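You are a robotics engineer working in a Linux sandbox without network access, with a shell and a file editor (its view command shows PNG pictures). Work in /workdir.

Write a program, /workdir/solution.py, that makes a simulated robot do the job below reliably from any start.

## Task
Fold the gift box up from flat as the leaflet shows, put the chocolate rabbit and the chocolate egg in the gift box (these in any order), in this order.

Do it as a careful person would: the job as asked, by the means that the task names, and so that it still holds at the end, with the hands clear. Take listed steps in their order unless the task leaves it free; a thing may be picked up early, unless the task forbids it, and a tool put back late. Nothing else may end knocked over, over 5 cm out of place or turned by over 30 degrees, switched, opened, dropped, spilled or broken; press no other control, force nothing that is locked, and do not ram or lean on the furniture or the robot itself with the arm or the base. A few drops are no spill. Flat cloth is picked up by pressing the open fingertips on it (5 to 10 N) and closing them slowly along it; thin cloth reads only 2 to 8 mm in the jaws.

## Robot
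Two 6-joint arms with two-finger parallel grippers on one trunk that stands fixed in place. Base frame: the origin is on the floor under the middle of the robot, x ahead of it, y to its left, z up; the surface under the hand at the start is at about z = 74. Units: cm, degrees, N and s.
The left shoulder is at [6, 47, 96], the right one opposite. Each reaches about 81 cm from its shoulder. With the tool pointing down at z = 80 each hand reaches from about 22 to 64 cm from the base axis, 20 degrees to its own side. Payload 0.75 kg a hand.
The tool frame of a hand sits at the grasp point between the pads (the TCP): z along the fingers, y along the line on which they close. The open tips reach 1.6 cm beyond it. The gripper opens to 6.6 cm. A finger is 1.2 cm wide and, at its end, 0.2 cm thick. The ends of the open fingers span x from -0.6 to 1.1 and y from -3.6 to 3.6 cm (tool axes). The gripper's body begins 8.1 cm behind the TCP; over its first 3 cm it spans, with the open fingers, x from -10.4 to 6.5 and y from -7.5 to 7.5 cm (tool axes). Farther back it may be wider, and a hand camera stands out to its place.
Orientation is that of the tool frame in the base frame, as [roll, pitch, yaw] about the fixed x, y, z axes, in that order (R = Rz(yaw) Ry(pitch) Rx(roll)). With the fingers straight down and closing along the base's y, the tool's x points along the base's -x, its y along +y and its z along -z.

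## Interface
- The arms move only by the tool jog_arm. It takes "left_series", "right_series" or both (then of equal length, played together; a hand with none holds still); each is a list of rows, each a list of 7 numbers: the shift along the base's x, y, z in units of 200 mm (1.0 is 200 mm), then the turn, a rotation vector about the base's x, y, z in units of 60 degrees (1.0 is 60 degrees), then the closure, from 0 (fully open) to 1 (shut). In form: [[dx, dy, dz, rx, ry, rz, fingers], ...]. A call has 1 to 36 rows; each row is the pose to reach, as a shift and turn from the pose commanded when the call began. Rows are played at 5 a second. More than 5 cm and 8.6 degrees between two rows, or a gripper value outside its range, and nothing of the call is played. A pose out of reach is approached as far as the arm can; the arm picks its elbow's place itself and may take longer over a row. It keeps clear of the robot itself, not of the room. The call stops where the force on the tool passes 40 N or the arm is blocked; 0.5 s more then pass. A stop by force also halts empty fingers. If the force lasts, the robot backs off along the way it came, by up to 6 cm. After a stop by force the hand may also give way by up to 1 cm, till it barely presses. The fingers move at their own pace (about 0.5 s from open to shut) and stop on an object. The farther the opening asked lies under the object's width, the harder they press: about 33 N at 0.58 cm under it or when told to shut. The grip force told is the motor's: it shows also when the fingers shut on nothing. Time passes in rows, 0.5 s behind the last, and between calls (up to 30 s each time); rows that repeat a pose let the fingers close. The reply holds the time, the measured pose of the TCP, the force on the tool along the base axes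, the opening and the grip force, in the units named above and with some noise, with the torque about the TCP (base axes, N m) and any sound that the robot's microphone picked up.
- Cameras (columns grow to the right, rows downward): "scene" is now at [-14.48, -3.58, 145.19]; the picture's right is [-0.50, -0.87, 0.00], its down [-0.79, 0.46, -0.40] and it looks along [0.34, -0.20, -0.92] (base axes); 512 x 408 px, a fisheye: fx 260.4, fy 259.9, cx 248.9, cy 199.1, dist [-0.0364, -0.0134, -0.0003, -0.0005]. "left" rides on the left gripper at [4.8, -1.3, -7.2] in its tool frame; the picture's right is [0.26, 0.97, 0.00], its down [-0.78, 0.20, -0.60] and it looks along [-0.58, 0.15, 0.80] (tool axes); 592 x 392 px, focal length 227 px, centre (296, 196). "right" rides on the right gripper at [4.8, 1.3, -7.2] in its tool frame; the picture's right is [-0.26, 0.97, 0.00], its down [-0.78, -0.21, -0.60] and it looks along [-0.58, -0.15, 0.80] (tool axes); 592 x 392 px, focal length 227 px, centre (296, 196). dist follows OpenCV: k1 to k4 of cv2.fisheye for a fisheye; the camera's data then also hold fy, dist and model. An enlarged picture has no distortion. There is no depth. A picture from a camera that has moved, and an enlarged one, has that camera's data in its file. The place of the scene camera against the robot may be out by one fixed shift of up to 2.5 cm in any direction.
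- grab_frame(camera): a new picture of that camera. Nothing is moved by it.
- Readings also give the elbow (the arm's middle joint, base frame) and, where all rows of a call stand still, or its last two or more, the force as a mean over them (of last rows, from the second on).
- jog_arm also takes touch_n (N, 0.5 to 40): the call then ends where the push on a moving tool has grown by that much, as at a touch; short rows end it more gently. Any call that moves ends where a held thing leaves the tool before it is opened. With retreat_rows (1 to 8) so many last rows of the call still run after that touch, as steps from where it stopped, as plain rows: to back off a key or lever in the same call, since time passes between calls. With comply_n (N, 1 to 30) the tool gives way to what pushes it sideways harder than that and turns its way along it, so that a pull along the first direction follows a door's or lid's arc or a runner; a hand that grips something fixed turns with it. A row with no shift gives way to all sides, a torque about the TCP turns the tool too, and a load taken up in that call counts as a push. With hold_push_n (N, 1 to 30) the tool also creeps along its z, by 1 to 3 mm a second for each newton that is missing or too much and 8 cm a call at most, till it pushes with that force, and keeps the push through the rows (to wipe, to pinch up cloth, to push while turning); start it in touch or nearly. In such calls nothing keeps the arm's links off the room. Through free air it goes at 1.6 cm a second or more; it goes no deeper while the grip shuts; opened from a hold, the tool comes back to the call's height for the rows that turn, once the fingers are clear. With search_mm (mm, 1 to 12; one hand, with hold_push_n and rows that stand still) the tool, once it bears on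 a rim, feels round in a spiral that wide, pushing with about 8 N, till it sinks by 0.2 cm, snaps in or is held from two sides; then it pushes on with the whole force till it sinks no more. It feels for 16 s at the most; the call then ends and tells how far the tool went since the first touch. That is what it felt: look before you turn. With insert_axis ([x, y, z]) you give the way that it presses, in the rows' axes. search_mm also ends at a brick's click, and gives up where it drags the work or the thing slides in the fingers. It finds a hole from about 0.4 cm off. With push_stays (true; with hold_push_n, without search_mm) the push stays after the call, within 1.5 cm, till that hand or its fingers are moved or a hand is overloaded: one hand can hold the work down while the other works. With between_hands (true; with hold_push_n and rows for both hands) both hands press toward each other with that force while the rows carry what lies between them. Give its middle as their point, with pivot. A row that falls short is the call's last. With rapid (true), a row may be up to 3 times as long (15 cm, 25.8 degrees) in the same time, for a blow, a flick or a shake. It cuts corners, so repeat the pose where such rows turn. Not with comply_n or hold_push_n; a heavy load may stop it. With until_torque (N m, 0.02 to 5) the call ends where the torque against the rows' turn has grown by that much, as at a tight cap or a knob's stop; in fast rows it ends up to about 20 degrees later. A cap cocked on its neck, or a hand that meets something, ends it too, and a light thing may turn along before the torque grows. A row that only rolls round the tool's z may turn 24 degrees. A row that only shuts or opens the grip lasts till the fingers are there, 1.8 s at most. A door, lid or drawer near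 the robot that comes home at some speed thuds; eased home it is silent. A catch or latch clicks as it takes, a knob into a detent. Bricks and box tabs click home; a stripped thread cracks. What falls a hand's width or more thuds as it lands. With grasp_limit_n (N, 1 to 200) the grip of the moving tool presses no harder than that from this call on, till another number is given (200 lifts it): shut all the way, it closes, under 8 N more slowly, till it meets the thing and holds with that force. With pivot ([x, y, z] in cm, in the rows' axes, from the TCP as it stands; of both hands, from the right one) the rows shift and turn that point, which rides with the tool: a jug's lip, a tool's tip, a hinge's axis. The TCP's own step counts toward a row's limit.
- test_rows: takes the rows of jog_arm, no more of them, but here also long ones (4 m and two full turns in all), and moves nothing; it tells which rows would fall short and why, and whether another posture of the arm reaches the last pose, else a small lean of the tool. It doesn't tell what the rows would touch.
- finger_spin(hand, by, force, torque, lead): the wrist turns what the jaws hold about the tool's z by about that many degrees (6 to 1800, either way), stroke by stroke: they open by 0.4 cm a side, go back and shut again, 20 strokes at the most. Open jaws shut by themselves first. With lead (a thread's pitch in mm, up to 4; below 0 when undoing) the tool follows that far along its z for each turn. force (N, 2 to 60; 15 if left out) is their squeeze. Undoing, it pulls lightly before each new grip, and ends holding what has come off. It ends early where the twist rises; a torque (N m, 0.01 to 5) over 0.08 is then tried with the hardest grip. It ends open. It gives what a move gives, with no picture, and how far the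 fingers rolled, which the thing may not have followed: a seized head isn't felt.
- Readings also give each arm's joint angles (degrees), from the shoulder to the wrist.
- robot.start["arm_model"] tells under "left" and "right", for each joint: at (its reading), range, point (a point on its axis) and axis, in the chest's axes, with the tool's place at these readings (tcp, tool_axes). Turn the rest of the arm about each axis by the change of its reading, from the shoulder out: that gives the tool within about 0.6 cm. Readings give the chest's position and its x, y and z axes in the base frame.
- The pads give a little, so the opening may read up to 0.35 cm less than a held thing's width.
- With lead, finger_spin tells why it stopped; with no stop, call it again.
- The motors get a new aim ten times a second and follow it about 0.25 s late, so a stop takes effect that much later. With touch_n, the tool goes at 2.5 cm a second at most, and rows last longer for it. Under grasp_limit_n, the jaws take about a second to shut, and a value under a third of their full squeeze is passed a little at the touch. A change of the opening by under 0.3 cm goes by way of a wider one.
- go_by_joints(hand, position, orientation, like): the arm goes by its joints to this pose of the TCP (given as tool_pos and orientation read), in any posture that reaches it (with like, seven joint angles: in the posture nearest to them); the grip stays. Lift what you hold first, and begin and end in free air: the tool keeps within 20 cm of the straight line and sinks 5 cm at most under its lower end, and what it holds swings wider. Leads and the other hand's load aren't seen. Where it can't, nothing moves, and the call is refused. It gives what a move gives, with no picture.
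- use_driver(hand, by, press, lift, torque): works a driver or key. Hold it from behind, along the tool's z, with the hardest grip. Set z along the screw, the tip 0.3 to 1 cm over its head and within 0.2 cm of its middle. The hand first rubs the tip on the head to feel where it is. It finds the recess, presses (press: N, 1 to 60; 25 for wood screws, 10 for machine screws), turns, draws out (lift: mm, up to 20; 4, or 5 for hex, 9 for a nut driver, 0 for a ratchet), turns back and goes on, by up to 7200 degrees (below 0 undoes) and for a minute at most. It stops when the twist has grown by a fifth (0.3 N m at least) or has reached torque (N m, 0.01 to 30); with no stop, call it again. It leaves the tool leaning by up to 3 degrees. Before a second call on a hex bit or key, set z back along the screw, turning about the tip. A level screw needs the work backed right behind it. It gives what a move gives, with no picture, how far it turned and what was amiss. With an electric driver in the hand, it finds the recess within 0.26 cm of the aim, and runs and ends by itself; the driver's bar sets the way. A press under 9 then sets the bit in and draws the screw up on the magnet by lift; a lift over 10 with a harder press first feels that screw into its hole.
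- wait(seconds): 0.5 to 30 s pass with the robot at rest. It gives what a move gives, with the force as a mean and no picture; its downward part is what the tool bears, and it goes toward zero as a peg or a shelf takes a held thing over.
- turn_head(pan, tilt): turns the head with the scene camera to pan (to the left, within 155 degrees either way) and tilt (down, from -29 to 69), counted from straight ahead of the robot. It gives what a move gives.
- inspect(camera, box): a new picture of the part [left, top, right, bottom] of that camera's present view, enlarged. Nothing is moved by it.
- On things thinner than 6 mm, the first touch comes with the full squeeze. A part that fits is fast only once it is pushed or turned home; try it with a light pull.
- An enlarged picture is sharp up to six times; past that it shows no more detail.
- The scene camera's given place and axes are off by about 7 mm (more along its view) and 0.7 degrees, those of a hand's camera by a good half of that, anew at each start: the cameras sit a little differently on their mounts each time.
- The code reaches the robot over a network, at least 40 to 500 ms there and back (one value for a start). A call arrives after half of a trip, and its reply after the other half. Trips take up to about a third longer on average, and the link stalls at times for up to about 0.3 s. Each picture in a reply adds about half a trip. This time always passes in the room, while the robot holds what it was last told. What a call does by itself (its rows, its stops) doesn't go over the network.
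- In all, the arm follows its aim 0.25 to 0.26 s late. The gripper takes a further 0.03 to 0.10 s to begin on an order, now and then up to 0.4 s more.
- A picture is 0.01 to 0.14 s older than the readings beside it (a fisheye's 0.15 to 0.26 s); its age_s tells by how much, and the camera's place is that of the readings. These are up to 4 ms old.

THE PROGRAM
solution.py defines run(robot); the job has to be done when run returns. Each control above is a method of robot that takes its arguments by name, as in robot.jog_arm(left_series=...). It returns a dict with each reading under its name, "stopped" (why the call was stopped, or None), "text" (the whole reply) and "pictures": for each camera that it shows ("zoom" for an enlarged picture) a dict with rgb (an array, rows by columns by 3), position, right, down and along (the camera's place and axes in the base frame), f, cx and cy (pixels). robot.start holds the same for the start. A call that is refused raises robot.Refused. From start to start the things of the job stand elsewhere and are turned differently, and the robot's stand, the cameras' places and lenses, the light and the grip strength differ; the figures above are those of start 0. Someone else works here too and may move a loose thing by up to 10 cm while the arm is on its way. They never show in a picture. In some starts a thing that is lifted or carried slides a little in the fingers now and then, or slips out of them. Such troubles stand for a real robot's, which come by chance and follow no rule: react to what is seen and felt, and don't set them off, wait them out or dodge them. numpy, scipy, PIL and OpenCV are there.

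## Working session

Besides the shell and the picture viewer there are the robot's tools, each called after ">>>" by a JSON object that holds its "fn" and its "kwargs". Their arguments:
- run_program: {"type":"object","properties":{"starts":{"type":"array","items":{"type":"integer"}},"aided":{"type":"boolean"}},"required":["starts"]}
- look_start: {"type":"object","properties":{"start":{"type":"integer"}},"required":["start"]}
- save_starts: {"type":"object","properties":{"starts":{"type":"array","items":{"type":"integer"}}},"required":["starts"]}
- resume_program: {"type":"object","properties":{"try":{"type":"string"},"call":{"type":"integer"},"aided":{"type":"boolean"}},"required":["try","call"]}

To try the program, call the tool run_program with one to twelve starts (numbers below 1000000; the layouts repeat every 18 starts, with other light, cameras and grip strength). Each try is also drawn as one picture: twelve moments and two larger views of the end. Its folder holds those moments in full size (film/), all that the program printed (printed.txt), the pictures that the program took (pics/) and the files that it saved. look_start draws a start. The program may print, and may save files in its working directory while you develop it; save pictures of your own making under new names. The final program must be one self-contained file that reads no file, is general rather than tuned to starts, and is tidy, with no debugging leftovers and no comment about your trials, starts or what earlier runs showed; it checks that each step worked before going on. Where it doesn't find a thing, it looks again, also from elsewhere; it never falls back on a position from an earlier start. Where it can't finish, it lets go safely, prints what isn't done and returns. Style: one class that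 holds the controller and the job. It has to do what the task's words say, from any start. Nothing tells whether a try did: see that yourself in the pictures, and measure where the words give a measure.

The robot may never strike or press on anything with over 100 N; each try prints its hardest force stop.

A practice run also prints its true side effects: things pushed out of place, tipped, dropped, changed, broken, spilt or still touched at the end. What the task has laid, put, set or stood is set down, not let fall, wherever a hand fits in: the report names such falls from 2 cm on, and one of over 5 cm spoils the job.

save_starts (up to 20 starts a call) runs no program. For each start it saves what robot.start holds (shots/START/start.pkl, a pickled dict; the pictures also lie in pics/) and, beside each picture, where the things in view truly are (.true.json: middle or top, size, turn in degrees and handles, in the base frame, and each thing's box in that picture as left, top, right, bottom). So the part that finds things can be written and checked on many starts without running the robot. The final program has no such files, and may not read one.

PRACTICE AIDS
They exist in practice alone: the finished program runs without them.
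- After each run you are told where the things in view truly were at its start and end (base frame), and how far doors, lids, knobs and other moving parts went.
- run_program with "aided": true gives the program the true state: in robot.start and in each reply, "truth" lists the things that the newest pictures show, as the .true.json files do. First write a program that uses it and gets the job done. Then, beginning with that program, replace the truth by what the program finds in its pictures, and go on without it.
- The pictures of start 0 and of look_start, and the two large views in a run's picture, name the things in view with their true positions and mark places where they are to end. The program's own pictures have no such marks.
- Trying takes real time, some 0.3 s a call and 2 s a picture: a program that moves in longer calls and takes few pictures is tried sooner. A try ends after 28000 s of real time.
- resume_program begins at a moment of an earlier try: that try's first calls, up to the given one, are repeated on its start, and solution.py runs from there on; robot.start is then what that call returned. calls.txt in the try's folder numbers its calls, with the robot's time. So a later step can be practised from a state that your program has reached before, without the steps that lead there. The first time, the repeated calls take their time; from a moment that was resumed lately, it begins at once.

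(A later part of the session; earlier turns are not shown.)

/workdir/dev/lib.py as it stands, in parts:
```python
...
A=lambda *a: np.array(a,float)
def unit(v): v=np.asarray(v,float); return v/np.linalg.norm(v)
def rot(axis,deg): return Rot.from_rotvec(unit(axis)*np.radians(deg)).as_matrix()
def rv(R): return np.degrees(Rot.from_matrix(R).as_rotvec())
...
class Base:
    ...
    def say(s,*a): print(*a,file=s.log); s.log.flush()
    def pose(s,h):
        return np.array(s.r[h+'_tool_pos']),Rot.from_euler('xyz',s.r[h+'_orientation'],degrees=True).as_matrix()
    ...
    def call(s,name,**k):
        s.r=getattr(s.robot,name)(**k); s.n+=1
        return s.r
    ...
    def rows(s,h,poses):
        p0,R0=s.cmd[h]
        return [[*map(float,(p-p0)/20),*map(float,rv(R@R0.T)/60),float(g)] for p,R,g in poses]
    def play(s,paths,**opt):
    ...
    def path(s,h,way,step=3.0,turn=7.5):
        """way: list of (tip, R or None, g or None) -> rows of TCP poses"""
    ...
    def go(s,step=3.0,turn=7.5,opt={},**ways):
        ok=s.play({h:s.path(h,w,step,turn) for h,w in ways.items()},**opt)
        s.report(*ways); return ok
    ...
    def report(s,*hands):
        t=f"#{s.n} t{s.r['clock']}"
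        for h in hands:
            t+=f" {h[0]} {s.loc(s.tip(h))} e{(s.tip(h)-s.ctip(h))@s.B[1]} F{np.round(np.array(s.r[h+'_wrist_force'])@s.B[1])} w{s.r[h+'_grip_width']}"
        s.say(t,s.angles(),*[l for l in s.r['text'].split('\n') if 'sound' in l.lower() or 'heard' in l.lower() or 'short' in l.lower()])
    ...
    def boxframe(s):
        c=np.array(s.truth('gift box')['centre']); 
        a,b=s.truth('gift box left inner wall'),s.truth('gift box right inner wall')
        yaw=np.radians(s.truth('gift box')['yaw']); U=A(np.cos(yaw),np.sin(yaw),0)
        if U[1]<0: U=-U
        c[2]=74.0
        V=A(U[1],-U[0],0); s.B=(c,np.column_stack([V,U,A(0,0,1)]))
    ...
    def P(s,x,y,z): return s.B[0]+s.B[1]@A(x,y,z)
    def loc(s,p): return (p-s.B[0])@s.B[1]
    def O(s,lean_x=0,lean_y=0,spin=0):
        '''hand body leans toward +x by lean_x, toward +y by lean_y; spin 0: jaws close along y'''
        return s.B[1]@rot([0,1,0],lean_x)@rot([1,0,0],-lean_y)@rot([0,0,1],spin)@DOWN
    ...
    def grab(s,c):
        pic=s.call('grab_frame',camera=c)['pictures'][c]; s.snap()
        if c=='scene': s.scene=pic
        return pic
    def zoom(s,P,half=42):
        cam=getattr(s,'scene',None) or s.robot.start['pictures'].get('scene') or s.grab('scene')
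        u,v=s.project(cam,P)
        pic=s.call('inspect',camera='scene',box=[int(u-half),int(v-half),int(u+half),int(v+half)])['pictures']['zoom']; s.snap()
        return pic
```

View /workdir/m.png

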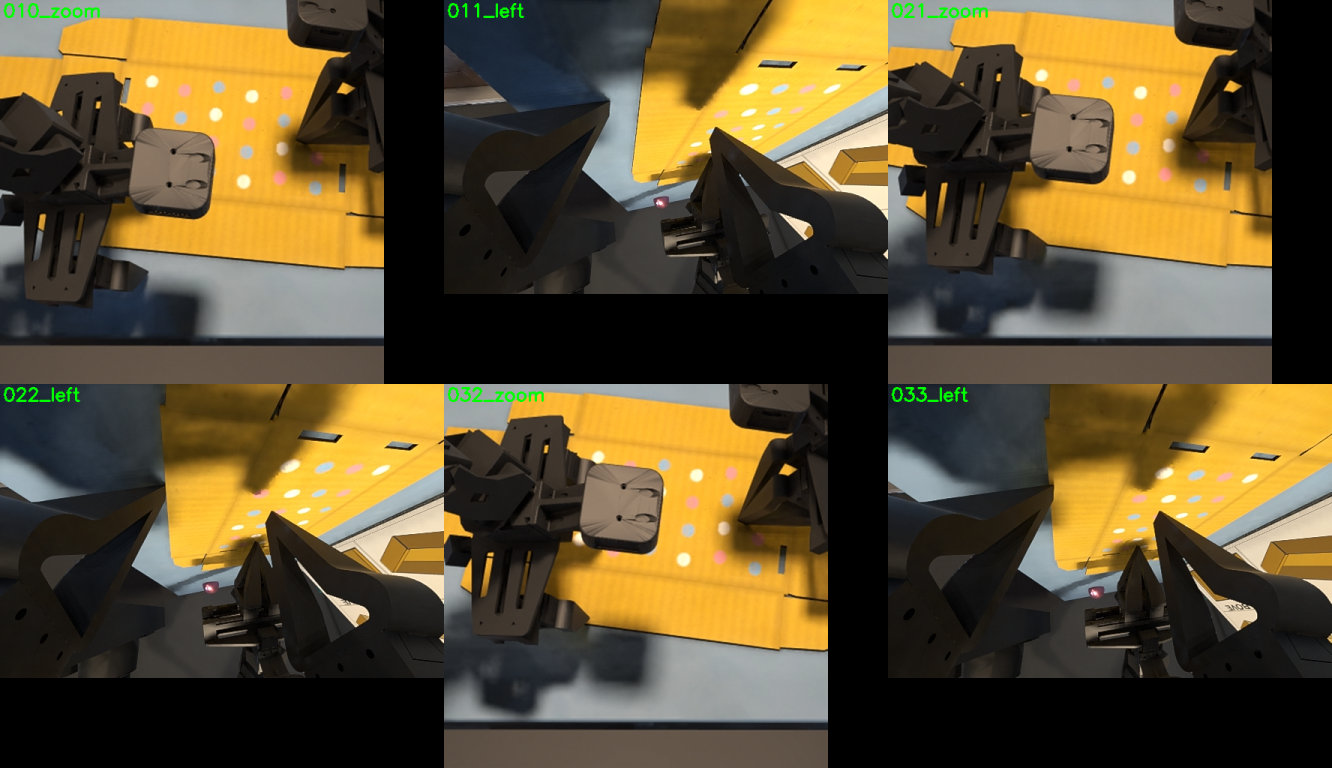

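```bash
cd /workdir; cat >> dev/lib.py <<'EOF'
class Arm:
    def __init__(s,m,chest):
        k=[0,1,3,4,5,6]
        s.q0=np.array(m['at'])[k]; s.pt=np.array(m['point'])[k]+chest; s.ax=np.array([unit(a) for a in np.array(m['axis'])[k]])
        s.tcp=np.array(m['tcp'])+chest; u,_,vt=np.linalg.svd(np.array(m['tool_axes']).T); s.R0=u@vt; s.range=np.array(m['range'])[k]
    def fk(s,q):
        R=np.eye(3); t=np.zeros(3); ax=[]; pt=[]
        for a,p,d in zip(s.ax,s.pt,q-s.q0):
            ax.append(R@a); pt.append(R@p+t); Rj=rot(a,d); t=R@(p-Rj@p)+t; R=R@Rj
        tcp=R@s.tcp+t; ax=np.array(ax)
        return tcp,R@s.R0,np.vstack([np.cross(ax,tcp-np.array(pt)).T*np.pi/180,ax.T])
    def ik(s,p,R,q):
        q=np.array(q,float)
        for _ in range(40):
            p1,R1,J=s.fk(q); e=np.r_[p-p1,rv(R@R1.T)]
            if np.abs(e).max()<1e-3: break
            d=np.linalg.solve(J.T@J+1e-5*np.eye(6),J.T@e); q+=d*min(1,20/np.abs(d).max())
        return q,np.abs(e).max()
EOF
cat > dev/e3.py <<'EOF'
def run(robot):
    s=Base(robot); P=s.P; O=s.O; s.B=(A(36,0,74),np.eye(3))
    rng=np.random.default_rng(1); D=[]
    def rec(): D.append(({k:v for k,v in s.r.items() if k not in('pictures',)},dict(s.cmd)))
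    rec()
    for blk,(x,y,z,lx,ly,sp) in enumerate([(0,10,12,0,30,-90),(-6,14,12,-15,20,0),(6,10,12,10,35,-45),(0,25,12,0,0,0)]):
        for k in range(14):
            w={}
            for h,g in(('left',1),('right',-1)):
                a=1.0 if k%2 else 0.35
                d=rng.normal(size=3)*2*a; e=rng.normal(size=3)*6*a
                w[h]=[(P(x+d[0],g*(y+d[1]),z+d[2]),O(lx+e[0],g*(ly+e[1]),g*(sp+e[2])),1)]
            s.go(**w); rec()
            if k==13: s.call('wait',seconds=3); rec()
    pickle.dump(D,open('id.pkl','wb'))
EOF
cat dev/lib.py dev/e3.py > solution.py
```

```text
(no output)
```

>>> {"fn": "run_program", "kwargs": {"starts": [0,5]}}

```text
start 0: the program ran to its end; ended at 99 s after 60 calls; force stops 0; side effects: none; picture: runs/005_start0/film.png
truly, at the start (base frame, cm): gift box middle [39.7, -4.1, 74.1], turned -96.0 degrees; chocolate rabbit middle [58.6, 19.6, 77.9], turned 77.0 degrees; gift box inside top [40.1, -4.1, 74.3], turned -96.0 degrees; chocolate egg middle [34.7, -43.0, 75.5], turned 110.0 degrees; gift box left front ear middle [32.5, 8.4, 74.1], turned to 0.0 degrees (shut 90.0, open 0.0); gift box left wall top middle [41.2, 10.3, 74.1], turned to 0.0 degrees (shut 90.0, open 0.0); gift box left outer wall middle [40.9, 7.6, 74.1], turned to 0.0 degrees (shut 90.0, open 0.0); gift box left inner wall middle [41.5, 13.0, 74.1], turned to 0.0 degrees (shut 90.0, open 0.0); gift box right inner wall middle [37.8, -21.1, 74.1], turned to 0.0 degrees (shut 90.0, open 0.0); gift box right wall top middle [38.1, -18.5, 74.1], turned to 0.0 degrees (shut 90.0, open 0.0); gift box front wall middle [31.1, -3.2, 74.1], turned to 0.0 degrees (shut 90.0, open 0.0); gift box right back ear middle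 [46.8, -16.6, 74.1], turned to 0.0 degrees (shut 90.0, open 0.0); gift box left back ear middle [49.3, 6.7, 74.1], turned to 0.0 degrees (shut 90.0, open 0.0); gift box right outer wall middle [38.4, -15.7, 74.1], turned to 0.0 degrees (shut 90.0, open 0.0); gift box right front ear middle [30.0, -14.8, 74.1], turned to 0.0 degrees (shut 90.0, open 0.0); gift box back wall middle [48.2, -5.0, 74.1], turned to -0.0 degrees (shut 90.0, open 0.0)
truly, at the end (base frame, cm): gift box middle [39.7, -4.1, 74.1], turned -96.0 degrees; chocolate rabbit middle [58.6, 19.6, 77.9], turned 77.0 degrees; gift box inside top [40.1, -4.1, 74.3], turned -96.0 degrees; chocolate egg middle [34.7, -43.0, 75.5], turned 110.0 degrees; gift box right inner wall middle [37.8, -21.1, 74.1], turned to 0.0 degrees (shut 90.0, open 0.0); gift box left inner wall middle [41.5, 13.0, 74.1], turned to 0.0 degrees (shut 90.0, open 0.0); gift box right wall top middle [38.1, -18.5, 74.1], turned to 0.0 degrees (shut 90.0, open 0.0); gift box left wall top middle [41.2, 10.3, 74.1], turned to 0.0 degrees (shut 90.0, open 0.0); gift box right outer wall middle [38.4, -15.7, 74.1], turned to 0.0 degrees (shut 90.0, open 0.0); gift box left front ear middle [32.5, 8.4, 74.1], turned to 0.0 degrees (shut 90.0, open 0.0); gift box right back ear middle [46.8, -16.6, 74.1], turned to 0.0 degrees (shut 90.0, open 0.0); gift box left outer wall middle [40.9, 7.6, 74.1], turned to 0.0 degrees (shut 90.0, open 0.0); gift box right front ear middle [30.0, -14.8, 74.1], turned to 0.0 degrees (shut 90.0, open 0.0); gift box left back ear middle [49.3, 6.7, 74.1], turned to 0.0 degrees (shut 90.0, open 0.0); gift box back wall middle [48.2, -5.0, 74.1], turned to -0.0 degrees (shut 90.0, open 0.0); gift box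 front wall middle [31.1, -3.2, 74.1], turned to 0.0 degrees (shut 90.0, open 0.0)
truly, parts that move: gift box left front ear turns from 90 (shut) to 0 (open) degrees: 0 at the start, 0 to 0 on the way, 0 at the end; gift box left wall top turns from 90 (shut) to 0 (open) degrees: 0 at the start, 0 to 0 on the way, 0 at the end; gift box left outer wall turns from 90 (shut) to 0 (open) degrees: 0 at the start, 0 to 0 on the way, 0 at the end; gift box left inner wall turns from 90 (shut) to 0 (open) degrees: 0 at the start, 0 to 0 on the way, 0 at the end; gift box right inner wall turns from 90 (shut) to 0 (open) degrees: 0 at the start, 0 to 0 on the way, 0 at the end; gift box right wall top turns from 90 (shut) to 0 (open) degrees: 0 at the start, 0 to 0 on the way, 0 at the end; gift box front wall turns from 90 (shut) to 0 (open) degrees: 0 at the start, 0 to 0 on the way, 0 at the end; gift box right back ear turns from 90 (shut) to 0 (open) degrees: 0 at the start, 0 to 0 on the way, 0 at the end

start 5: the program ran to its end; ended at 84 s after 60 calls; force stops 0; side effects: none; picture: runs/005_start5/film.png
truly, at the start (base frame, cm): gift box middle [41.2, -9.0, 74.1], turned 87.0 degrees; chocolate rabbit middle [46.2, 23.3, 77.9], turned 114.0 degrees; gift box inside top [40.8, -9.0, 74.3], turned 87.0 degrees; chocolate egg middle [31.0, -27.6, 75.5], turned 93.0 degrees; gift box right back ear middle [33.4, 3.2, 74.1], turned to 0.0 degrees (shut 90.0, open 0.0); gift box right inner wall middle [42.1, 8.2, 74.1], turned to 0.0 degrees (shut 90.0, open 0.0); gift box right wall top middle [41.9, 5.5, 74.1], turned to 0.0 degrees (shut 90.0, open 0.0); gift box right outer wall middle [41.8, 2.8, 74.1], turned to 0.0 degrees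 (shut 90.0, open 0.0); gift box left outer wall middle [40.5, -20.7, 74.1], turned to 0.0 degrees (shut 90.0, open 0.0); gift box left wall top middle [40.4, -23.4, 74.1], turned to 0.0 degrees (shut 90.0, open 0.0); gift box left back ear middle [32.1, -20.2, 74.1], turned to 0.0 degrees (shut 90.0, open 0.0); gift box left inner wall middle [40.2, -26.1, 74.1], turned to 0.0 degrees (shut 90.0, open 0.0); gift box left front ear middle [48.9, -21.1, 74.1], turned to 0.0 degrees (shut 90.0, open 0.0); gift box back wall middle [32.6, -8.5, 74.1], turned to 0.0 degrees (shut 90.0, open 0.0); gift box right front ear middle [50.2, 2.2, 74.1], turned to 0.0 degrees (shut 90.0, open 0.0); gift box front wall middle [49.7, -9.4, 74.1], turned to 0.0 degrees (shut 90.0, open 0.0)
truly, at the end (base frame, cm): gift box middle [41.2, -9.0, 74.1], turned 87.0 degrees; chocolate rabbit middle [46.2, 23.3, 77.9], turned 114.0 degrees; gift box inside top [40.8, -9.0, 74.3], turned 87.0 degrees; chocolate egg middle [31.0, -27.6, 75.5], turned 93.0 degrees; gift box left inner wall middle [40.2, -26.1, 74.1], turned to 0.0 degrees (shut 90.0, open 0.0); gift box left wall top middle [40.4, -23.4, 74.1], turned to 0.0 degrees (shut 90.0, open 0.0); gift box left outer wall middle [40.5, -20.7, 74.1], turned to 0.0 degrees (shut 90.0, open 0.0); gift box left back ear middle [32.1, -20.2, 74.1], turned to 0.0 degrees (shut 90.0, open 0.0); gift box left front ear middle [48.9, -21.1, 74.1], turned to 0.0 degrees (shut 90.0, open 0.0); gift box right inner wall middle [42.1, 8.2, 74.1], turned to 0.0 degrees (shut 90.0, open 0.0); gift box right wall top middle [41.9, 5.5, 74.1], turned to 0.0 degrees (shut 90.0, open 0.0); gift box right back ear middle [33.4, 3.2, 74.1], turned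 to 0.0 degrees (shut 90.0, open 0.0); gift box right outer wall middle [41.8, 2.8, 74.1], turned to 0.0 degrees (shut 90.0, open 0.0); gift box back wall middle [32.6, -8.5, 74.1], turned to 0.0 degrees (shut 90.0, open 0.0); gift box front wall middle [49.7, -9.4, 74.1], turned to 0.0 degrees (shut 90.0, open 0.0); gift box right front ear middle [50.2, 2.2, 74.1], turned to 0.0 degrees (shut 90.0, open 0.0)
truly, parts that move: gift box right back ear turns from 90 (shut) to 0 (open) degrees: 0 at the start, 0 to 0 on the way, 0 at the end; gift box right inner wall turns from 90 (shut) to 0 (open) degrees: 0 at the start, 0 to 0 on the way, 0 at the end; gift box right wall top turns from 90 (shut) to 0 (open) degrees: 0 at the start, 0 to 0 on the way, 0 at the end; gift box right outer wall turns from 90 (shut) to 0 (open) degrees: 0 at the start, 0 to 0 on the way, 0 at the end; gift box left outer wall turns from 90 (shut) to 0 (open) degrees: 0 at the start, 0 to 0 on the way, 0 at the end; gift box left wall top turns from 90 (shut) to 0 (open) degrees: 0 at the start, 0 to 0 on the way, 0 at the end; gift box left back ear turns from 90 (shut) to 0 (open) degrees: 0 at the start, 0 to 0 on the way, 0 at the end; gift box left inner wall turns from 90 (shut) to 0 (open) degrees: 0 at the start, 0 to 0 on the way, 0 at the end
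```

```bash
cd /workdir; cat > dev/id.py <<'EOF'
import sys,glob; sys.path.insert(0,'/workdir/dev')
from lib import *
for run in sorted(glob.glob('/workdir/runs/*'))[-2:]:
  D=pickle.load(open(run+'/id.pkl','rb')); st=D[0][0]
  for h in('left','right'):
    arm=Arm(st['arm_model'][h],np.array(st['chest position'])); rows=[]
    qp=None
    for r,cmd in D:
        q=np.array(r[h+'_joint angles'])[[0,1,3,4,5,6]]
        p=np.array(r[h+'_tool_pos']); R=Rot.from_euler('xyz',r[h+'_orientation'],degrees=True).as_matrix()
        p1,R1,J=arm.fk(q); qm,_=arm.ik(p,R,q); qc,e=arm.ik(*cmd[h],q)
        Jm=J.copy(); Jm[:3]*=180/np.pi/100
        tau=Jm.T@np.r_[r[h+'_wrist_force'],r[h+'_moment']]
        rows.append(np.r_[qc-qm,tau,(qm-qp) if qp is not None else np.zeros(6),p-p1]); qp=qm
    X=np.array(rows); print(run[-10:],h,'fk err',np.abs(X[:,18:]).max(0))
    for j in range(6):
        e,t,d=X[1:,j],X[1:,6+j],X[1:,12+j]; a=np.polyfit(e,t,1); up=d>0.5; dn=d<-0.5
        print(' j',j,'kp Nm/deg %.3f off %.2f res %.3f'%(a[0],a[1],np.std(t-np.polyval(a,e))),'| e up %.2f+-%.2f dn %.2f+-%.2f'%(e[up].mean(),e[up].std(),e[dn].mean(),e[dn].std()),'| tau up %.2f+-%.2f dn %.2f+-%.2f'%(t[up].mean(),t[up].std(),t[dn].mean(),t[dn].std()))
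    if h=='left' and '0' in run[-1]: print(X[10:18,:18])
EOF
python3 dev/id.py
```

```text
005_start0 left fk err [0.07 0.08 0.07]
 j 0 kp Nm/deg -1.108 off 0.26 res 1.220 | e up 0.44+-0.24 dn 0.06+-0.24 | tau up -0.42+-0.97 dn 0.52+-1.23
 j 1 kp Nm/deg -0.515 off 0.64 res 1.479 | e up 1.19+-0.53 dn -0.70+-0.69 | tau up 0.09+-1.37 dn 1.06+-1.45
 j 2 kp Nm/deg -4.079 off -1.23 res 2.778 | e up 0.11+-0.51 dn -0.95+-0.50 | tau up -3.63+-1.58 dn 4.46+-0.94
 j 3 kp Nm/deg 0.208 off 0.04 res 0.406 | e up 0.06+-0.62 dn -0.75+-0.45 | tau up 0.09+-0.45 dn -0.11+-0.38
 j 4 kp Nm/deg 0.721 off 0.58 res 2.160 | e up -0.26+-0.84 dn -1.15+-0.92 | tau up 1.79+-1.67 dn -1.61+-1.36
 j 5 kp Nm/deg 0.047 off -0.01 res 0.063 | e up 0.56+-0.45 dn -0.11+-0.54 | tau up 0.01+-0.06 dn -0.02+-0.07
[[  0.32   0.52  -0.31  -0.83  -1.59   0.99   1.9    0.53   4.87  -0.38   2.69   0.05  -2.77   4.35  -7.46  -0.74   3.71   1.95]
 [  0.73  -1.53   0.94   1.    -2.58  -1.05  -1.9    0.63  -4.36   0.47  -2.52  -0.08   0.28   0.05   6.2   12.44  -4.19 -17.61]
 [  0.89  -1.59   0.99  -1.15  -2.5    0.99  -2.02   0.79  -4.16   0.22  -2.55   0.03   4.43  -6.88   4.9  -14.85  -4.93   9.6 ]
 [  0.49   0.31   0.14  -0.55  -2.12   0.66   2.08   0.78   4.65  -0.55   2.4   -0.04  -2.65   1.87  -4.83   5.34   6.89  -0.27]
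 [  0.77   0.73   1.14   2.    -2.51  -1.79  -0.73  -2.99  -2.78   0.43  -0.25  -0.06   0.25   0.87   9.86  18.71  -9.19 -19.15]
 [  0.72   0.68   0.68   1.14  -2.23  -1.28  -0.27  -2.42  -2.01   0.28   0.02  -0.11   0.04   0.06   0.46   0.85  -0.28  -0.51]
 [  0.3   -0.35  -0.95  -0.19   0.11   0.47  -0.47   4.29   3.49  -0.02   0.73   0.08  13.64 -14.92  10.49 -57.11  -8.43 149.47]
 [ -0.14   1.78  -1.4    0.43   0.31  -0.64   1.16   0.5    4.6   -0.52   2.18  -0.05 -11.62   5.22  -5.53  33.44  12.09 -40.71]]
005_start0 right fk err [0.06 0.09 0.08]
 j 0 kp Nm/deg -0.603 off 0.12 res 1.188 | e up 0.25+-0.33 dn -0.15+-0.23 | tau up -0.47+-0.80 dn 0.52+-1.25
 j 1 kp Nm/deg -0.484 off 0.88 res 1.457 | e up 0.97+-0.34 dn -1.03+-0.48 | tau up 1.03+-0.39 dn 1.60+-1.68
 j 2 kp Nm/deg -5.156 off -2.44 res 2.236 | e up 0.08+-0.37 dn -1.21+-0.39 | tau up -3.76+-1.89 dn 4.60+-1.00
 j 3 kp Nm/deg 0.100 off -0.08 res 0.467 | e up 0.37+-0.98 dn -0.27+-1.20 | tau up -0.04+-0.56 dn -0.13+-0.45
 j 4 kp Nm/deg 1.508 off 0.30 res 2.172 | e up 0.12+-0.62 dn -0.49+-0.63 | tau up 1.47+-2.01 dn -1.21+-1.89
 j 5 kp Nm/deg 0.001 off 0.00 res 0.077 | e up 0.10+-1.19 dn -0.44+-0.96 | tau up 0.02+-0.07 dn -0.02+-0.08
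005_start5 left fk err [0.06 0.07 0.07]
 j 0 kp Nm/deg -0.837 off 0.14 res 1.252 | e up 0.44+-0.32 dn 0.10+-0.28 | tau up -0.36+-1.03 dn 0.32+-1.15
 j 1 kp Nm/deg -0.365 off 0.65 res 1.518 | e up 1.01+-0.45 dn -0.72+-0.66 | tau up 0.45+-1.40 dn 0.56+-1.20
 j 2 kp Nm/deg -4.318 off -0.46 res 2.899 | e up 0.32+-0.55 dn -0.84+-0.50 | tau up -3.92+-1.36 dn 4.93+-0.75
 j 3 kp Nm/deg 0.178 off -0.01 res 0.481 | e up 0.02+-0.66 dn -0.75+-0.51 | tau up 0.04+-0.51 dn -0.13+-0.48
 j 4 kp Nm/deg 0.561 off 0.56 res 2.251 | e up -0.31+-0.86 dn -1.18+-1.07 | tau up 1.89+-1.59 dn -1.61+-1.47
 j 5 kp Nm/deg 0.023 off -0.01 res 0.061 | e up 0.49+-0.54 dn -0.21+-0.58 | tau up 0.00+-0.06 dn -0.02+-0.06
005_start5 right fk err [0.06 0.05 0.07]
 j 0 kp Nm/deg -0.759 off 0.18 res 1.150 | e up 0.30+-0.26 dn -0.07+-0.31 | tau up -0.55+-0.65 dn 0.59+-1.22
 j 1 kp Nm/deg -0.478 off 0.74 res 1.383 | e up 0.80+-0.51 dn -1.21+-0.66 | tau up 0.84+-0.33 dn 1.68+-1.63
 j 2 kp Nm/deg -4.207 off -0.97 res 2.481 | e up 0.36+-0.49 dn -0.94+-0.43 | tau up -3.66+-1.88 dn 4.25+-0.81
 j 3 kp Nm/deg 0.178 off -0.02 res 0.445 | e up 0.10+-0.74 dn -0.61+-0.74 | tau up 0.04+-0.51 dn -0.15+-0.44
 j 4 kp Nm/deg 1.087 off 0.44 res 2.071 | e up -0.02+-0.73 dn -0.80+-0.82 | tau up 1.46+-1.90 dn -1.32+-1.71
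 j 5 kp Nm/deg 0.020 off -0.01 res 0.062 | e up 0.41+-0.74 dn -0.24+-0.70 | tau up 0.01+-0.06 dn -0.03+-0.05
```

```bash
cd /workdir; cat > dev/id.py <<'EOF'
import sys,glob; sys.path.insert(0,'/workdir/dev')
from lib import *
from scipy.optimize import least_squares
for run in sorted(glob.glob('/workdir/runs/005*')):
  D=pickle.load(open(run+'/id.pkl','rb')); st=D[0][0]
  for h in('left','right'):
    arm=Arm(st['arm_model'][h],np.array(st['chest position'])); QM=[];QC=[];JI=[];RC=[];G=[];F=[];JJ=[]
    for r,cmd in D:
        q=np.array(r[h+'_joint angles'])[[0,1,3,4,5,6]]
        p=np.array(r[h+'_tool_pos']); R=Rot.from_euler('xyz',r[h+'_orientation'],degrees=True).as_matrix()
        qm,_=arm.ik(p,R,q); qc,e=arm.ik(*cmd[h],q); J=arm.fk(qc)[2]
        QM.append(qm);QC.append(qc);JI.append(np.linalg.inv(J));RC.append(cmd[h][1]);G.append(J[2]*57.3/100); JJ.append(J)
        F.append(np.r_[r[h+'_wrist_force'],r[h+'_moment']])
    QM,QC,JI,RC,G,F,JJ=map(np.array,(QM,QC,JI,RC,G,F,JJ))
    def res(x):
        off=np.einsum('nij,nj->ni',JI,np.c_[np.tile(x[:3],(len(QM),1)),RC@x[3:6]])
        qc=QC+off-G*x[12:18]; b=x[6:12]
        return (np.clip(QM[:-1],qc[1:]-b,qc[1:]+b)-QM[1:])
    w=A(2,2,2,.5,1,.5)
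    o=least_squares(lambda x:np.r_[(res(x)*w).ravel(),0.05*x],np.r_[np.zeros(6),np.ones(6)*.4,np.zeros(6)],loss='soft_l1',f_scale=0.1)
    print(run[-10:],h,'start ori',st[h+'_orientation'],'off',o.x[:6],'band',o.x[6:12],'sag',o.x[12:],'\n   rms',res(o.x).std(0),'med',np.median(np.abs(res(o.x)),0))
    x=o.x; off=np.einsum('nij,nj->ni',JI,np.c_[np.tile(x[:3],(len(QM),1)),RC@x[3:6]]); E=QC+off-G*x[12:18]-QM
    if h=='left' and run[-1]=='0':
        for k in range(1,16): print(E[k],QM[k]-QM[k-1],res(x)[k-1],F[k])
EOF
python3 dev/id.py
```

```text
005_start0 left start ori [179.4, -0.4, 179.9] off [ 0.01 -0.03  0.94  0.97 -0.77 -0.02] band [0.22 1.08 0.55 0.3  0.37 0.3 ] sag [-0.    2.54  1.38  1.84 -0.03  0.  ] 
   rms [0.13 0.33 0.22 0.34 0.23 0.42] med [0.08 0.13 0.14 0.22 0.16 0.25]
[-0.26  1.09  0.57  0.59  0.03 -0.48] [ -12.61   -3.82   39.54   39.78  -52.68 -131.45] [-0.04  2.16  0.03  0.29  0.4  -0.18] [ 1.6  -1.2   6.6   0.15  0.15 -0.17]
[ 0.12  1.2  -0.44  0.04  0.32  0.06] [ 0.91  2.7  -1.43 -0.06  4.38  1.53] [-0.1   0.13  0.1   0.06 -0.05 -0.24] [-11.    10.5    0.6   -0.16  -0.3    0.25]
[ 0.34 -0.91  0.62 -0.3  -0.48  0.62] [ 2.61  0.01  0.37 -1.89 -3.87  3.75] [ 0.12 -0.01  0.08  0.01 -0.11  0.32] [12.7  -9.4  -4.3   0.    0.38 -0.17]
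[ 0.2   1.28 -0.53 -0.11  0.21 -0.17] [  3.23   2.87 -11.04 -14.62   8.92  12.92] [-0.02  0.21  0.02  0.2  -0.16 -0.46] [-11.5   13.3    0.6   -0.21  -0.18   0.13]
[-0.27 -1.13  0.35  0.32 -0.14  0.15] [ -7.13  -2.79  11.2   16.12  -7.7  -19.81] [-0.05 -0.05 -0.2   0.02  0.23  0.44] [ 12.5  -10.5   -4.2    0.13   0.22  -0.21]
[ 0.18 -0.38  0.37 -0.33 -0.12  0.28] [ 1.59 -0.13  4.29  3.02 -8.86 -6.54] [-0.04  0.13 -0.17 -0.64  0.25  0.58] [ 9.1  -7.   -2.2   0.06  0.32 -0.26]
[-0.26 -0.25 -0.6   0.04  0.45 -0.11] [-0.83 -0.1  -5.27 -5.96 12.42 10.21] [-0.04  0.1  -0.05  0.34  0.08 -0.41] [-5.6   3.1  -5.3  -0.03 -0.37  0.14]
[-0.25  0.99  0.42  0.31 -0.12  0.  ] [-3.72  1.29 -0.14  7.14 -2.39 -5.36] [-0.03 -0.08  0.14  0.    0.25  0.3 ] [ 0.8  -1.1   6.1   0.13  0.28 -0.28]
[ 0.06  0.4  -0.62 -0.23  0.65  0.25] [ 4.08 -0.02 -0.48 -7.4  -0.04  9.84] [-0.16  0.02 -0.07  0.07  0.28 -0.05] [-7.2   7.3  -2.8  -0.15 -0.32  0.21]
[-0.18  1.08 -0.53 -0.11  0.37  0.47] [-2.77  4.35 -7.46 -0.74  3.71  1.95] [ 0.04  0.01  0.01  0.19 -0.    0.17] [-14.     8.9    1.5   -0.17  -0.3    0.23]
[ 0.22 -1.04  0.67  0.8  -0.41 -0.74] [  0.28   0.05   6.2   12.44  -4.19 -17.61] [-0.   -0.05  0.13  0.5  -0.04 -0.44] [13.9  -9.4  -4.8   0.08  0.28 -0.3 ]
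[ 0.3  -1.21  0.6  -0.52 -0.11  0.36] [  4.43  -6.88   4.9  -14.85  -4.93   9.6 ] [ 0.08 -0.13  0.05 -0.22  0.26  0.06] [13.4  -9.   -4.7   0.02  0.29 -0.12]
[-0.04  0.83 -0.22 -0.15  0.08  0.4 ] [-2.65  1.87 -4.83  5.34  6.89 -0.27] [ 0.18 -0.25  0.33 -0.45 -0.29  0.27] [-12.6    7.7    0.4    0.02  -0.36   0.17]
[ 0.19  0.91  1.02  0.85 -0.35 -0.71] [  0.25   0.87   9.86  18.71  -9.19 -19.15] [-0.03 -0.17  0.47  0.55  0.02 -0.42] [ 3.4  -0.9   6.3   0.03  0.22 -0.24]
[ 0.15  0.85  0.56 -0.   -0.07 -0.2 ] [ 0.04  0.06  0.46  0.85 -0.28 -0.51] [-0.04 -0.06  0.01 -0.31  0.28  0.1 ] [ 1.9  -0.5   5.3   0.01  0.18 -0.27]
005_start0 right start ori [-179.7, -0.7, -180.0] off [-0.05 -0.03  0.77 -0.49 -1.03  0.06] band [0.22 1.06 0.52 0.31 0.23 0.32] sag [-0.    3.01  0.21  2.98  0.67  0.  ] 
   rms [0.11 0.17 0.28 0.26 0.22 0.24] med [0.07 0.13 0.18 0.18 0.12 0.14]
005_start5 left start ori [179.5, -0.5, 180.0] off [ 0.06 -0.02  0.9   0.96 -0.71 -0.13] band [0.21 0.98 0.58 0.3  0.4  0.34] sag [ 0.    2.46  1.15  1.72 -0.13  0.  ] 
   rms [0.16 0.33 0.29 0.38 0.29 0.47] med [0.11 0.11 0.18 0.18 0.16 0.27]
005_start5 right start ori [-179.5, -0.5, -180.0] off [-0.11 -0.05  0.86 -0.78 -0.88  0.05] band [0.21 1.07 0.56 0.29 0.34 0.33] sag [-0.    3.62 -0.51  2.22  1.85  0.  ] 
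   rms [0.15 0.21 0.34 0.32 0.33 0.37] med [0.09 0.15 0.16 0.19 0.19 0.23]
```

```bash
cd /workdir; cat > dev/id.py <<'EOF'
import sys,glob; sys.path.insert(0,'/workdir/dev')
from lib import *
from scipy.optimize import least_squares
for run in sorted(glob.glob('/workdir/runs/005*')):
  D=pickle.load(open(run+'/id.pkl','rb')); st=D[0][0]
  for h in('left','right'):
    arm=Arm(st['arm_model'][h],np.array(st['chest position'])); QM=[];QC=[];JI=[];RC=[];G=[];F=[];JJ=[]
    for r,cmd in D:
        q=np.array(r[h+'_joint angles'])[[0,1,3,4,5,6]]
        p=np.array(r[h+'_tool_pos']); R=Rot.from_euler('xyz',r[h+'_orientation'],degrees=True).as_matrix()
        qm,_=arm.ik(p,R,q); qc,e=arm.ik(*cmd[h],q); J=arm.fk(qc)[2]
        QM.append(qm);QC.append(qc);JI.append(np.linalg.inv(J));RC.append(cmd[h][1]); JJ.append(J)
        ax=J[3:].T
        G.append([J[2]*.573]+[np.cross(ax,R[:,k])[:,2]*0.1 for k in (0,2)])
        F.append(np.r_[r[h+'_wrist_force'],r[h+'_moment']])
    QM,QC,JI,RC,G,F,JJ=map(np.array,(QM,QC,JI,RC,G,F,JJ))
    def qcs(x):
        off=np.einsum('nij,nj->ni',JI,np.c_[np.tile(x[:3],(len(QM),1)),RC@x[3:6]])
        return QC+off-(G[:,0]+G[:,1]*x[18]+G[:,2]*x[19])*x[12:18]
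    ok=np.ones(len(QM)-1); ok[[0,15,30,45]]=0
    def res(x):
        qc=qcs(x); b=x[6:12]
        return (np.clip(QM[:-1],qc[1:]-b,qc[1:]+b)-QM[1:])*ok[:,None]
    w=A(2,2,2,.5,1,.5)
    o=least_squares(lambda x:np.r_[(res(x)*w).ravel(),0.02*x],np.r_[np.zeros(6),np.ones(6)*.4,np.ones(6),0,0],loss='soft_l1',f_scale=0.1)
    print(run[-10:],h,'off',o.x[:6],'band',o.x[6:12],'sag',o.x[12:],'\n   rms',res(o.x).std(0),'med',np.median(np.abs(res(o.x)),0))
    x=o.x; E=qcs(x)-QM; dq=np.diff(QM,axis=0); r=res(x)
    print('   corr res vs dq',[round(np.corrcoef(r[ok>0,j],np.clip(dq[ok>0,j],-15,15))[0,1],2) for j in range(6)])
    X=np.array([np.linalg.inv(J[:3,:3]*.573).T*e[:3] for J,e in zip(JJ,E)])[1:]
    k=np.linalg.lstsq(X.reshape(-1,3),F[1:,:3].ravel(),rcond=None)[0]; print('   kp',k,'res',(X@k-F[1:,:3]).std(0))
    if h=='left' and run[-1]=='0':
        for k in (14,15,29,30,44,45): print(E[k],QM[k]-QM[k-1],F[k])
        import matplotlib
EOF
python3 dev/id.py
```

```text
005_start0 left off [ 0.02 -0.03  0.99  0.94 -0.8   0.05] band [0.22 1.08 0.55 0.31 0.38 0.28] sag [-0.    2.72  1.5   3.7  -2.07  2.88 -0.36 -1.39] 
   rms [0.13 0.17 0.19 0.33 0.21 0.41] med [0.07 0.07 0.13 0.2  0.13 0.2 ]
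   corr res vs dq [np.float64(0.22), np.float64(0.12), np.float64(0.17), np.float64(0.28), np.float64(0.15), np.float64(0.11)]
   kp [-1.54 -1.72 -4.21] res [4.39 3.15 4.57]
[ 0.17  0.83  0.99  0.8  -0.3  -0.72] [  0.25   0.87   9.86  18.71  -9.19 -19.15] [ 3.4  -0.9   6.3   0.03  0.22 -0.24]
[ 0.13  0.78  0.53 -0.06 -0.02 -0.21] [ 0.04  0.06  0.46  0.85 -0.28 -0.51] [ 1.9  -0.5   5.3   0.01  0.18 -0.27]
[ 0.47  0.78 -0.46 -0.83  0.    1.27] [ 1.51  3.89 -1.7  -3.53 -1.83 10.3 ] [-5.1  11.    3.4   0.34  0.22  0.09]
[ 0.43  0.78 -0.36 -0.79  0.11  1.22] [ 0.05  0.   -0.11 -0.04 -0.11  0.04] [-4.7   8.1   4.3   0.23  0.22  0.07]
[-0.01  1.01 -0.3  -0.44  0.05  0.16] [ -0.89   2.49  -4.83  -3.16   0.48 -11.16] [-15.6    6.7    1.8   -0.12  -0.18   0.33]
[ 0.01  0.94 -0.07 -0.34 -0.07  0.22] [-0.02  0.07 -0.24 -0.1   0.12 -0.06] [-12.1    5.9    1.4   -0.1   -0.14   0.3 ]Traceback (most recent call last):
  File "/workdir/dev/id.py", line 33, in <module>
    import matplotlib
ModuleNotFoundError: No module named 'matplotlib'
```

```bash
cd /workdir; cat > dev/id2.py <<'EOF'
import sys,glob; sys.path.insert(0,'/workdir/dev')
from lib import *
from scipy.optimize import least_squares
S=[]
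for run in sorted(glob.glob('/workdir/runs/005*')):
  D=pickle.load(open(run+'/id.pkl','rb')); st=D[0][0]
  for h in('left','right'):
    arm=Arm(st['arm_model'][h],np.array(st['chest position'])); L=[]
    for r,cmd in D:
        q=np.array(r[h+'_joint angles'])[[0,1,3,4,5,6]]
        p=np.array(r[h+'_tool_pos']); R=Rot.from_euler('xyz',r[h+'_orientation'],degrees=True).as_matrix()
        qm,_=arm.ik(p,R,q); qc,e=arm.ik(*cmd[h],q); J=arm.fk(qc)[2]; ax=J[3:].T
        Jw=J[:3]*.573+np.cross(ax,-R[:,2]*0.2).T
        L.append((qm,qc,np.linalg.inv(J),cmd[h][1],[J[2]*.573]+[np.cross(ax,R[:,k])[:,2]*0.1 for k in (0,2)],np.array(r[h+'_wrist_force']),Jw))
    S.append([np.array(a) for a in zip(*L)])
ok=np.ones(60); ok[[0,15,30,45]]=0
def qcs(x,i):
    QM,QC,JI,RC,G,F,Jw=S[i]; o=x[20+6*i:26+6*i]
    off=np.einsum('nij,nj->ni',JI,np.c_[np.tile(o[:3],(len(QM),1)),RC@o[3:]])
    return QC+off-(G[:,0]+G[:,1]*x[12]+G[:,2]*x[13])*x[6:12]
def res(x,i):
    QM=S[i][0]; qc=qcs(x,i); b=x[:6]+x[14:20]*np.minimum(np.abs(np.diff(QM,axis=0)),15)/15
    return (np.clip(QM[:-1],qc[1:]-b,qc[1:]+b)-QM[1:])*ok[:,None]
w=A(2,2,2,.5,1,.5)
o=least_squares(lambda x:np.concatenate([(res(x,i)*w).ravel() for i in range(4)]+[0.03*x]),np.r_[np.ones(6)*.4,np.ones(6),np.zeros(8+24)],loss='soft_l1',f_scale=0.1)
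x=o.x; print('band',x[:6],'sag',x[6:14],'lag',x[14:20]); print(x[20:].reshape(4,6))
for i in range(4):
    print(res(x,i).std(0)); QM,QC,JI,RC,G,F,Jw=S[i]; E=qcs(x,i)-QM
    tau=np.einsum('nij,ni->nj',Jw,F)[1:,:3]
    print('  E0',E[0],' kp',[np.round(np.polyfit(E[1:,j],tau[:,j],1),2) for j in range(3)],[round(np.corrcoef(E[1:,j],tau[:,j])[0,1],2) for j in range(3)])
EOF
python3 dev/id2.py
```

```text
band [0.18 1.03 0.43 0.11 0.15 0.23] sag [ 0.    3.24  0.72  8.49  3.72 -2.37  0.14 -1.55] lag [0.18 0.16 0.37 0.44 0.43 0.16]
[[-0.05  0.03  0.97  0.96 -0.74 -0.04]
 [-0.02 -0.01  0.76 -0.46 -1.    0.02]
 [-0.01  0.02  0.94  0.98 -0.68 -0.14]
 [ 0.    0.06  0.82 -0.75 -0.89 -0.03]]
[0.13 0.16 0.19 0.31 0.19 0.41]
  E0 [ 0.03  0.41 -0.02 -0.11  0.04  0.07]  kp [array([-1.11,  0.  ]), array([-2.39,  0.82]), array([-3.49,  0.23])] [np.float64(-0.61), np.float64(-0.97), np.float64(-0.93)]
[0.1  0.15 0.22 0.2  0.17 0.22]
  E0 [-0.    0.37 -0.03 -0.04 -0.    0.01]  kp [array([-1.18,  0.04]), array([-2.25,  0.87]), array([-3.25,  0.27])] [np.float64(-0.67), np.float64(-0.98), np.float64(-0.91)]
[0.16 0.19 0.24 0.35 0.19 0.46]
  E0 [-0.03  0.3   0.25 -0.05 -0.08  0.11]  kp [array([-0.81, -0.11]), array([-2.25,  0.77]), array([-3.26,  0.47])] [np.float64(-0.52), np.float64(-0.96), np.float64(-0.89)]
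[0.14 0.21 0.29 0.26 0.26 0.36]
  E0 [ 0.07  0.35 -0.11 -0.1   0.03  0.04]  kp [array([-1.11,  0.04]), array([-2.16,  0.7 ]), array([-2.74,  0.29])] [np.float64(-0.62), np.float64(-0.96), np.float64(-0.88)]
```

```bash
cd /workdir; cat >> dev/lib.py <<'EOF'
    def sag(s,q):
        p,R,J=s.fk(q); lever=np.cross(J[3:].T,0.014*R[:,0]-0.155*R[:,2])[:,2]
        return (J[2]*0.573+lever)*A(0,3.24,0.72,8.0,3.7,0)
BAND=A(0.2,1.05,0.48,0.2,0.25,0.25)
K6=[0,1,3,4,5,6]
class Ctl(Base):
    def __init__(s,robot,resume=None):
        Base.__init__(s,robot); s.X={}
        if resume:
            s.restore(*resume); return
        s.arm={h:Arm(s.r['arm_model'][h],np.array(s.r['chest position'])) for h in s.cmd}
        s.des=dict(s.cmd); s.qd={h:s.qm(h) for h in s.cmd}; s.st={h:A(0,0.35,0,0,0,0) for h in s.cmd}; s.bias={h:np.zeros(6) for h in s.cmd}
        s.cmd={h:s.arm[h].fk(s.qd[h]+s.arm[h].sag(s.qd[h])+BAND*s.st[h])[:2] for h in s.cmd}
    KEEP='cmd g off B arm des qd st bias X'.split()
    def snap(s):
        d={k:getattr(s,k) for k in s.KEEP if k!='arm'}; d['arm']={h:a.__dict__ for h,a in s.arm.items()}; d['scene']={k:v for k,v in getattr(s,'scene',{}).items() if k!='rgb'}
        s.states[s.n]=pickle.dumps(d); pickle.dump(s.states,open('states.pkl','wb'))
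    def restore(s,run,n):
        import glob
        s.states={k:v for k,v in pickle.load(open(glob.glob(f'/workdir/runs/{run}*')[0]+'/states.pkl','rb')).items() if k<=n}
        s.__dict__.update(pickle.loads(s.states[max(s.states)])); s.n=n
        for h,d in list(s.arm.items()): s.arm[h]=Arm.__new__(Arm); s.arm[h].__dict__=d
    def qm(s,h): return s.arm[h].ik(*s.pose(h),np.array(s.r[h+'_joint angles'])[K6])[0]
    def ctip(s,h): p,R=s.des[h]; return p+R@s.off[h]
    def plan(s,h,way,step,turn):
        keep=s.cmd[h]; s.cmd[h]=s.des[h]; out=s.path(h,way,step,turn); s.cmd[h]=keep; return out
    def comp(s,h,poses):
        arm=s.arm[h]; out=[]
        for p,R,g in poses:
            q,e=arm.ik(p,R,s.qd[h])
            if e>0.05 or q[2]<3: s.say('UNREACHABLE',h,s.loc(p),q,e); raise SystemError('reach')
            s.st[h]=np.clip(s.st[h]+(q-s.qd[h])/0.08,-1,1); s.qd[h]=q; s.des[h]=(p,R)
            out.append((*arm.fk(q+arm.sag(q)+BAND*s.st[h]+s.bias[h])[:2],g))
        return out
    def go(s,step=2.5,turn=5.5,dwell=0,free=(),opt={},**ways):
        paths={}; q0=dict(s.qd)
        for h,w in ways.items():
            P=s.plan(h,w,step,turn); paths[h]=s.comp(h,P+P[-1:]*dwell)
        ok=s.play(paths,**opt)
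        for h in ways:
            if free is True or h in free:
                moved=(np.abs(s.st[h])>0.99)&((s.qd[h]-q0[h])*s.st[h]>0.4)
                s.bias[h]=s.bias[h]+0.7*moved*np.clip(s.qd[h]-s.qm(h),-1,1)
        s.snap(); s.report(*ways); return ok
    def air(s,**ways): return s.go(dwell=2,free=True,**ways)
EOF
cat > dev/e4.py <<'EOF'
def run(robot):
    s=Ctl(robot); P=s.P; O=s.O
    s.call('turn_head',pan=0,tilt=55); s.grab('scene'); s.boxframe()
    s.off['left']=A(0.6,-3.3,1.6); s.off['right']=A(0.6,0,1.6)
    s.air(left=[(P(-12,1,12),O(-15,25,-90),0),(P(-12,1,4),)],right=[(P(2,0,12),O(0,-35,90),1),(P(2,0,4),)])
    s.air(left=[(P(-12,1,1.5),)],right=[(P(2,0,1.5),)]); s.say(s.bias)
    s.go(step=.5,left=[(P(-12,1,-0.3),)],right=[(P(2,0,-1.0),)])
    for x in (-11,-10.5,-10):
        s.go(step=.5,left=[(P(x,1,-0.3),)])
    s.grab('left')
    for a in (4,8,12,16,22,30,40,50,60,70):
        r=3.9; s.go(step=.5,left=[(P(-6.15-r*np.cos(np.radians(a)),1,-0.1+4.9*np.sin(np.radians(a))),)])
        if a in(12,30,70): s.grab('left')
    s.zoom(P(-6,0,2),42)
EOF
cat dev/lib.py dev/e4.py > solution.py
```

```text
(no output)
```

>>> {"fn": "run_program", "kwargs": {"starts": [0], "aided": true}}

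```text
start 0: the program ran to its end; ended at 32 s after 23 calls; force stops 0; side effects: favour is still touched; picture: runs/006_start0/film.png
truly, at the start (base frame, cm): gift box middle [39.7, -4.1, 74.1], turned -96.0 degrees; chocolate rabbit middle [58.6, 19.6, 77.9], turned 77.0 degrees; gift box inside top [40.1, -4.1, 74.3], turned -96.0 degrees; chocolate egg middle [34.7, -43.0, 75.5], turned 110.0 degrees; gift box left front ear middle [32.5, 8.4, 74.1], turned to 0.0 degrees (shut 90.0, open 0.0); gift box left wall top middle [41.2, 10.3, 74.1], turned to 0.0 degrees (shut 90.0, open 0.0); gift box left outer wall middle [40.9, 7.6, 74.1], turned to 0.0 degrees (shut 90.0, open 0.0); gift box left inner wall middle [41.5, 13.0, 74.1], turned to 0.0 degrees (shut 90.0, open 0.0); gift box right inner wall middle [37.8, -21.1, 74.1], turned to 0.0 degrees (shut 90.0, open 0.0); gift box right wall top middle [38.1, -18.5, 74.1], turned to 0.0 degrees (shut 90.0, open 0.0); gift box front wall middle [31.1, -3.2, 74.1], turned to 0.0 degrees (shut 90.0, open 0.0); gift box right back ear middle [46.8, -16.6, 74.1], turned to 0.0 degrees (shut 90.0, open 0.0); gift box left back ear middle [49.3, 6.7, 74.1], turned to 0.0 degrees (shut 90.0, open 0.0); gift box right outer wall middle [38.4, -15.7, 74.1], turned to 0.0 degrees (shut 90.0, open 0.0); gift box right front ear middle [30.0, -14.8, 74.1], turned to 0.0 degrees (shut 90.0, open 0.0); gift box back wall middle [48.2, -5.0, 74.1], turned to -0.0 degrees (shut 90.0, open 0.0)
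truly, at the end (base frame, cm): gift box middle [40.5, -3.3, 74.1], turned -96.0 degrees; chocolate rabbit middle [58.6, 19.6, 77.9], turned 77.0 degrees; gift box inside top [40.9, -3.4, 74.3], turned -96.0 degrees; chocolate egg middle [34.7, -43.0, 75.5], turned 110.0 degrees; gift box back wall middle [49.0, -4.3, 74.2], turned to 0.0 degrees (shut 90.0, open 0.0); gift box front wall middle [32.0, -2.4, 74.2], turned to 0.2 degrees (shut 90.0, open 0.0); gift box right outer wall middle [39.2, -15.0, 74.2], turned to 0.0 degrees (shut 90.0, open 0.0); gift box left outer wall middle [41.8, 8.3, 74.2], turned to 0.0 degrees (shut 90.0, open 0.0); gift box left front ear middle [33.4, 9.2, 74.2], turned to 0.0 degrees (shut 90.0, open 0.0); gift box right back ear middle [47.6, -15.9, 74.2], turned to 0.0 degrees (shut 90.0, open 0.0); gift box right front ear middle [30.8, -14.0, 74.2], turned to 0.0 degrees (shut 90.0, open 0.0); gift box right wall top middle [38.9, -17.7, 74.2], turned to -0.0 degrees (shut 90.0, open 0.0); gift box left wall top middle [42.1, 11.1, 74.2], turned to -0.0 degrees (shut 90.0, open 0.0); gift box right inner wall middle [38.6, -20.4, 74.2], turned to -0.0 degrees (shut 90.0, open 0.0); gift box left inner wall middle [42.4, 13.7, 74.2], turned to -0.0 degrees (shut 90.0, open 0.0); leaflet middle [69.3, -11.6, 87.3], turned -99.0 degrees
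truly, parts that move: gift box left front ear turns from 90 (shut) to 0 (open) degrees: 0 at the start, 0 to 0 on the way, 0 at the end; gift box left wall top turns from 90 (shut) to 0 (open) degrees: 0 at the start, 0 to 0 on the way, -0 at the end; gift box left outer wall turns from 90 (shut) to 0 (open) degrees: 0 at the start, 0 to 0 on the way, 0 at the end; gift box left inner wall turns from 90 (shut) to 0 (open) degrees: 0 at the start, 0 to 0 on the way, -0 at the end; gift box right inner wall turns from 90 (shut) to 0 (open) degrees: 0 at the start, 0 to 0 on the way, -0 at the end; gift box right wall top turns from 90 (shut) to 0 (open) degrees: 0 at the start, 0 to 0 on the way, -0 at the end; gift box front wall turns from 90 (shut) to 0 (open) degrees: 0 at the start, 0 to 0.2 on the way, 0.2 at the end; gift box right back ear turns from 90 (shut) to 0 (open) degrees: 0 at the start, 0 to 0 on the way, 0 at the end
```

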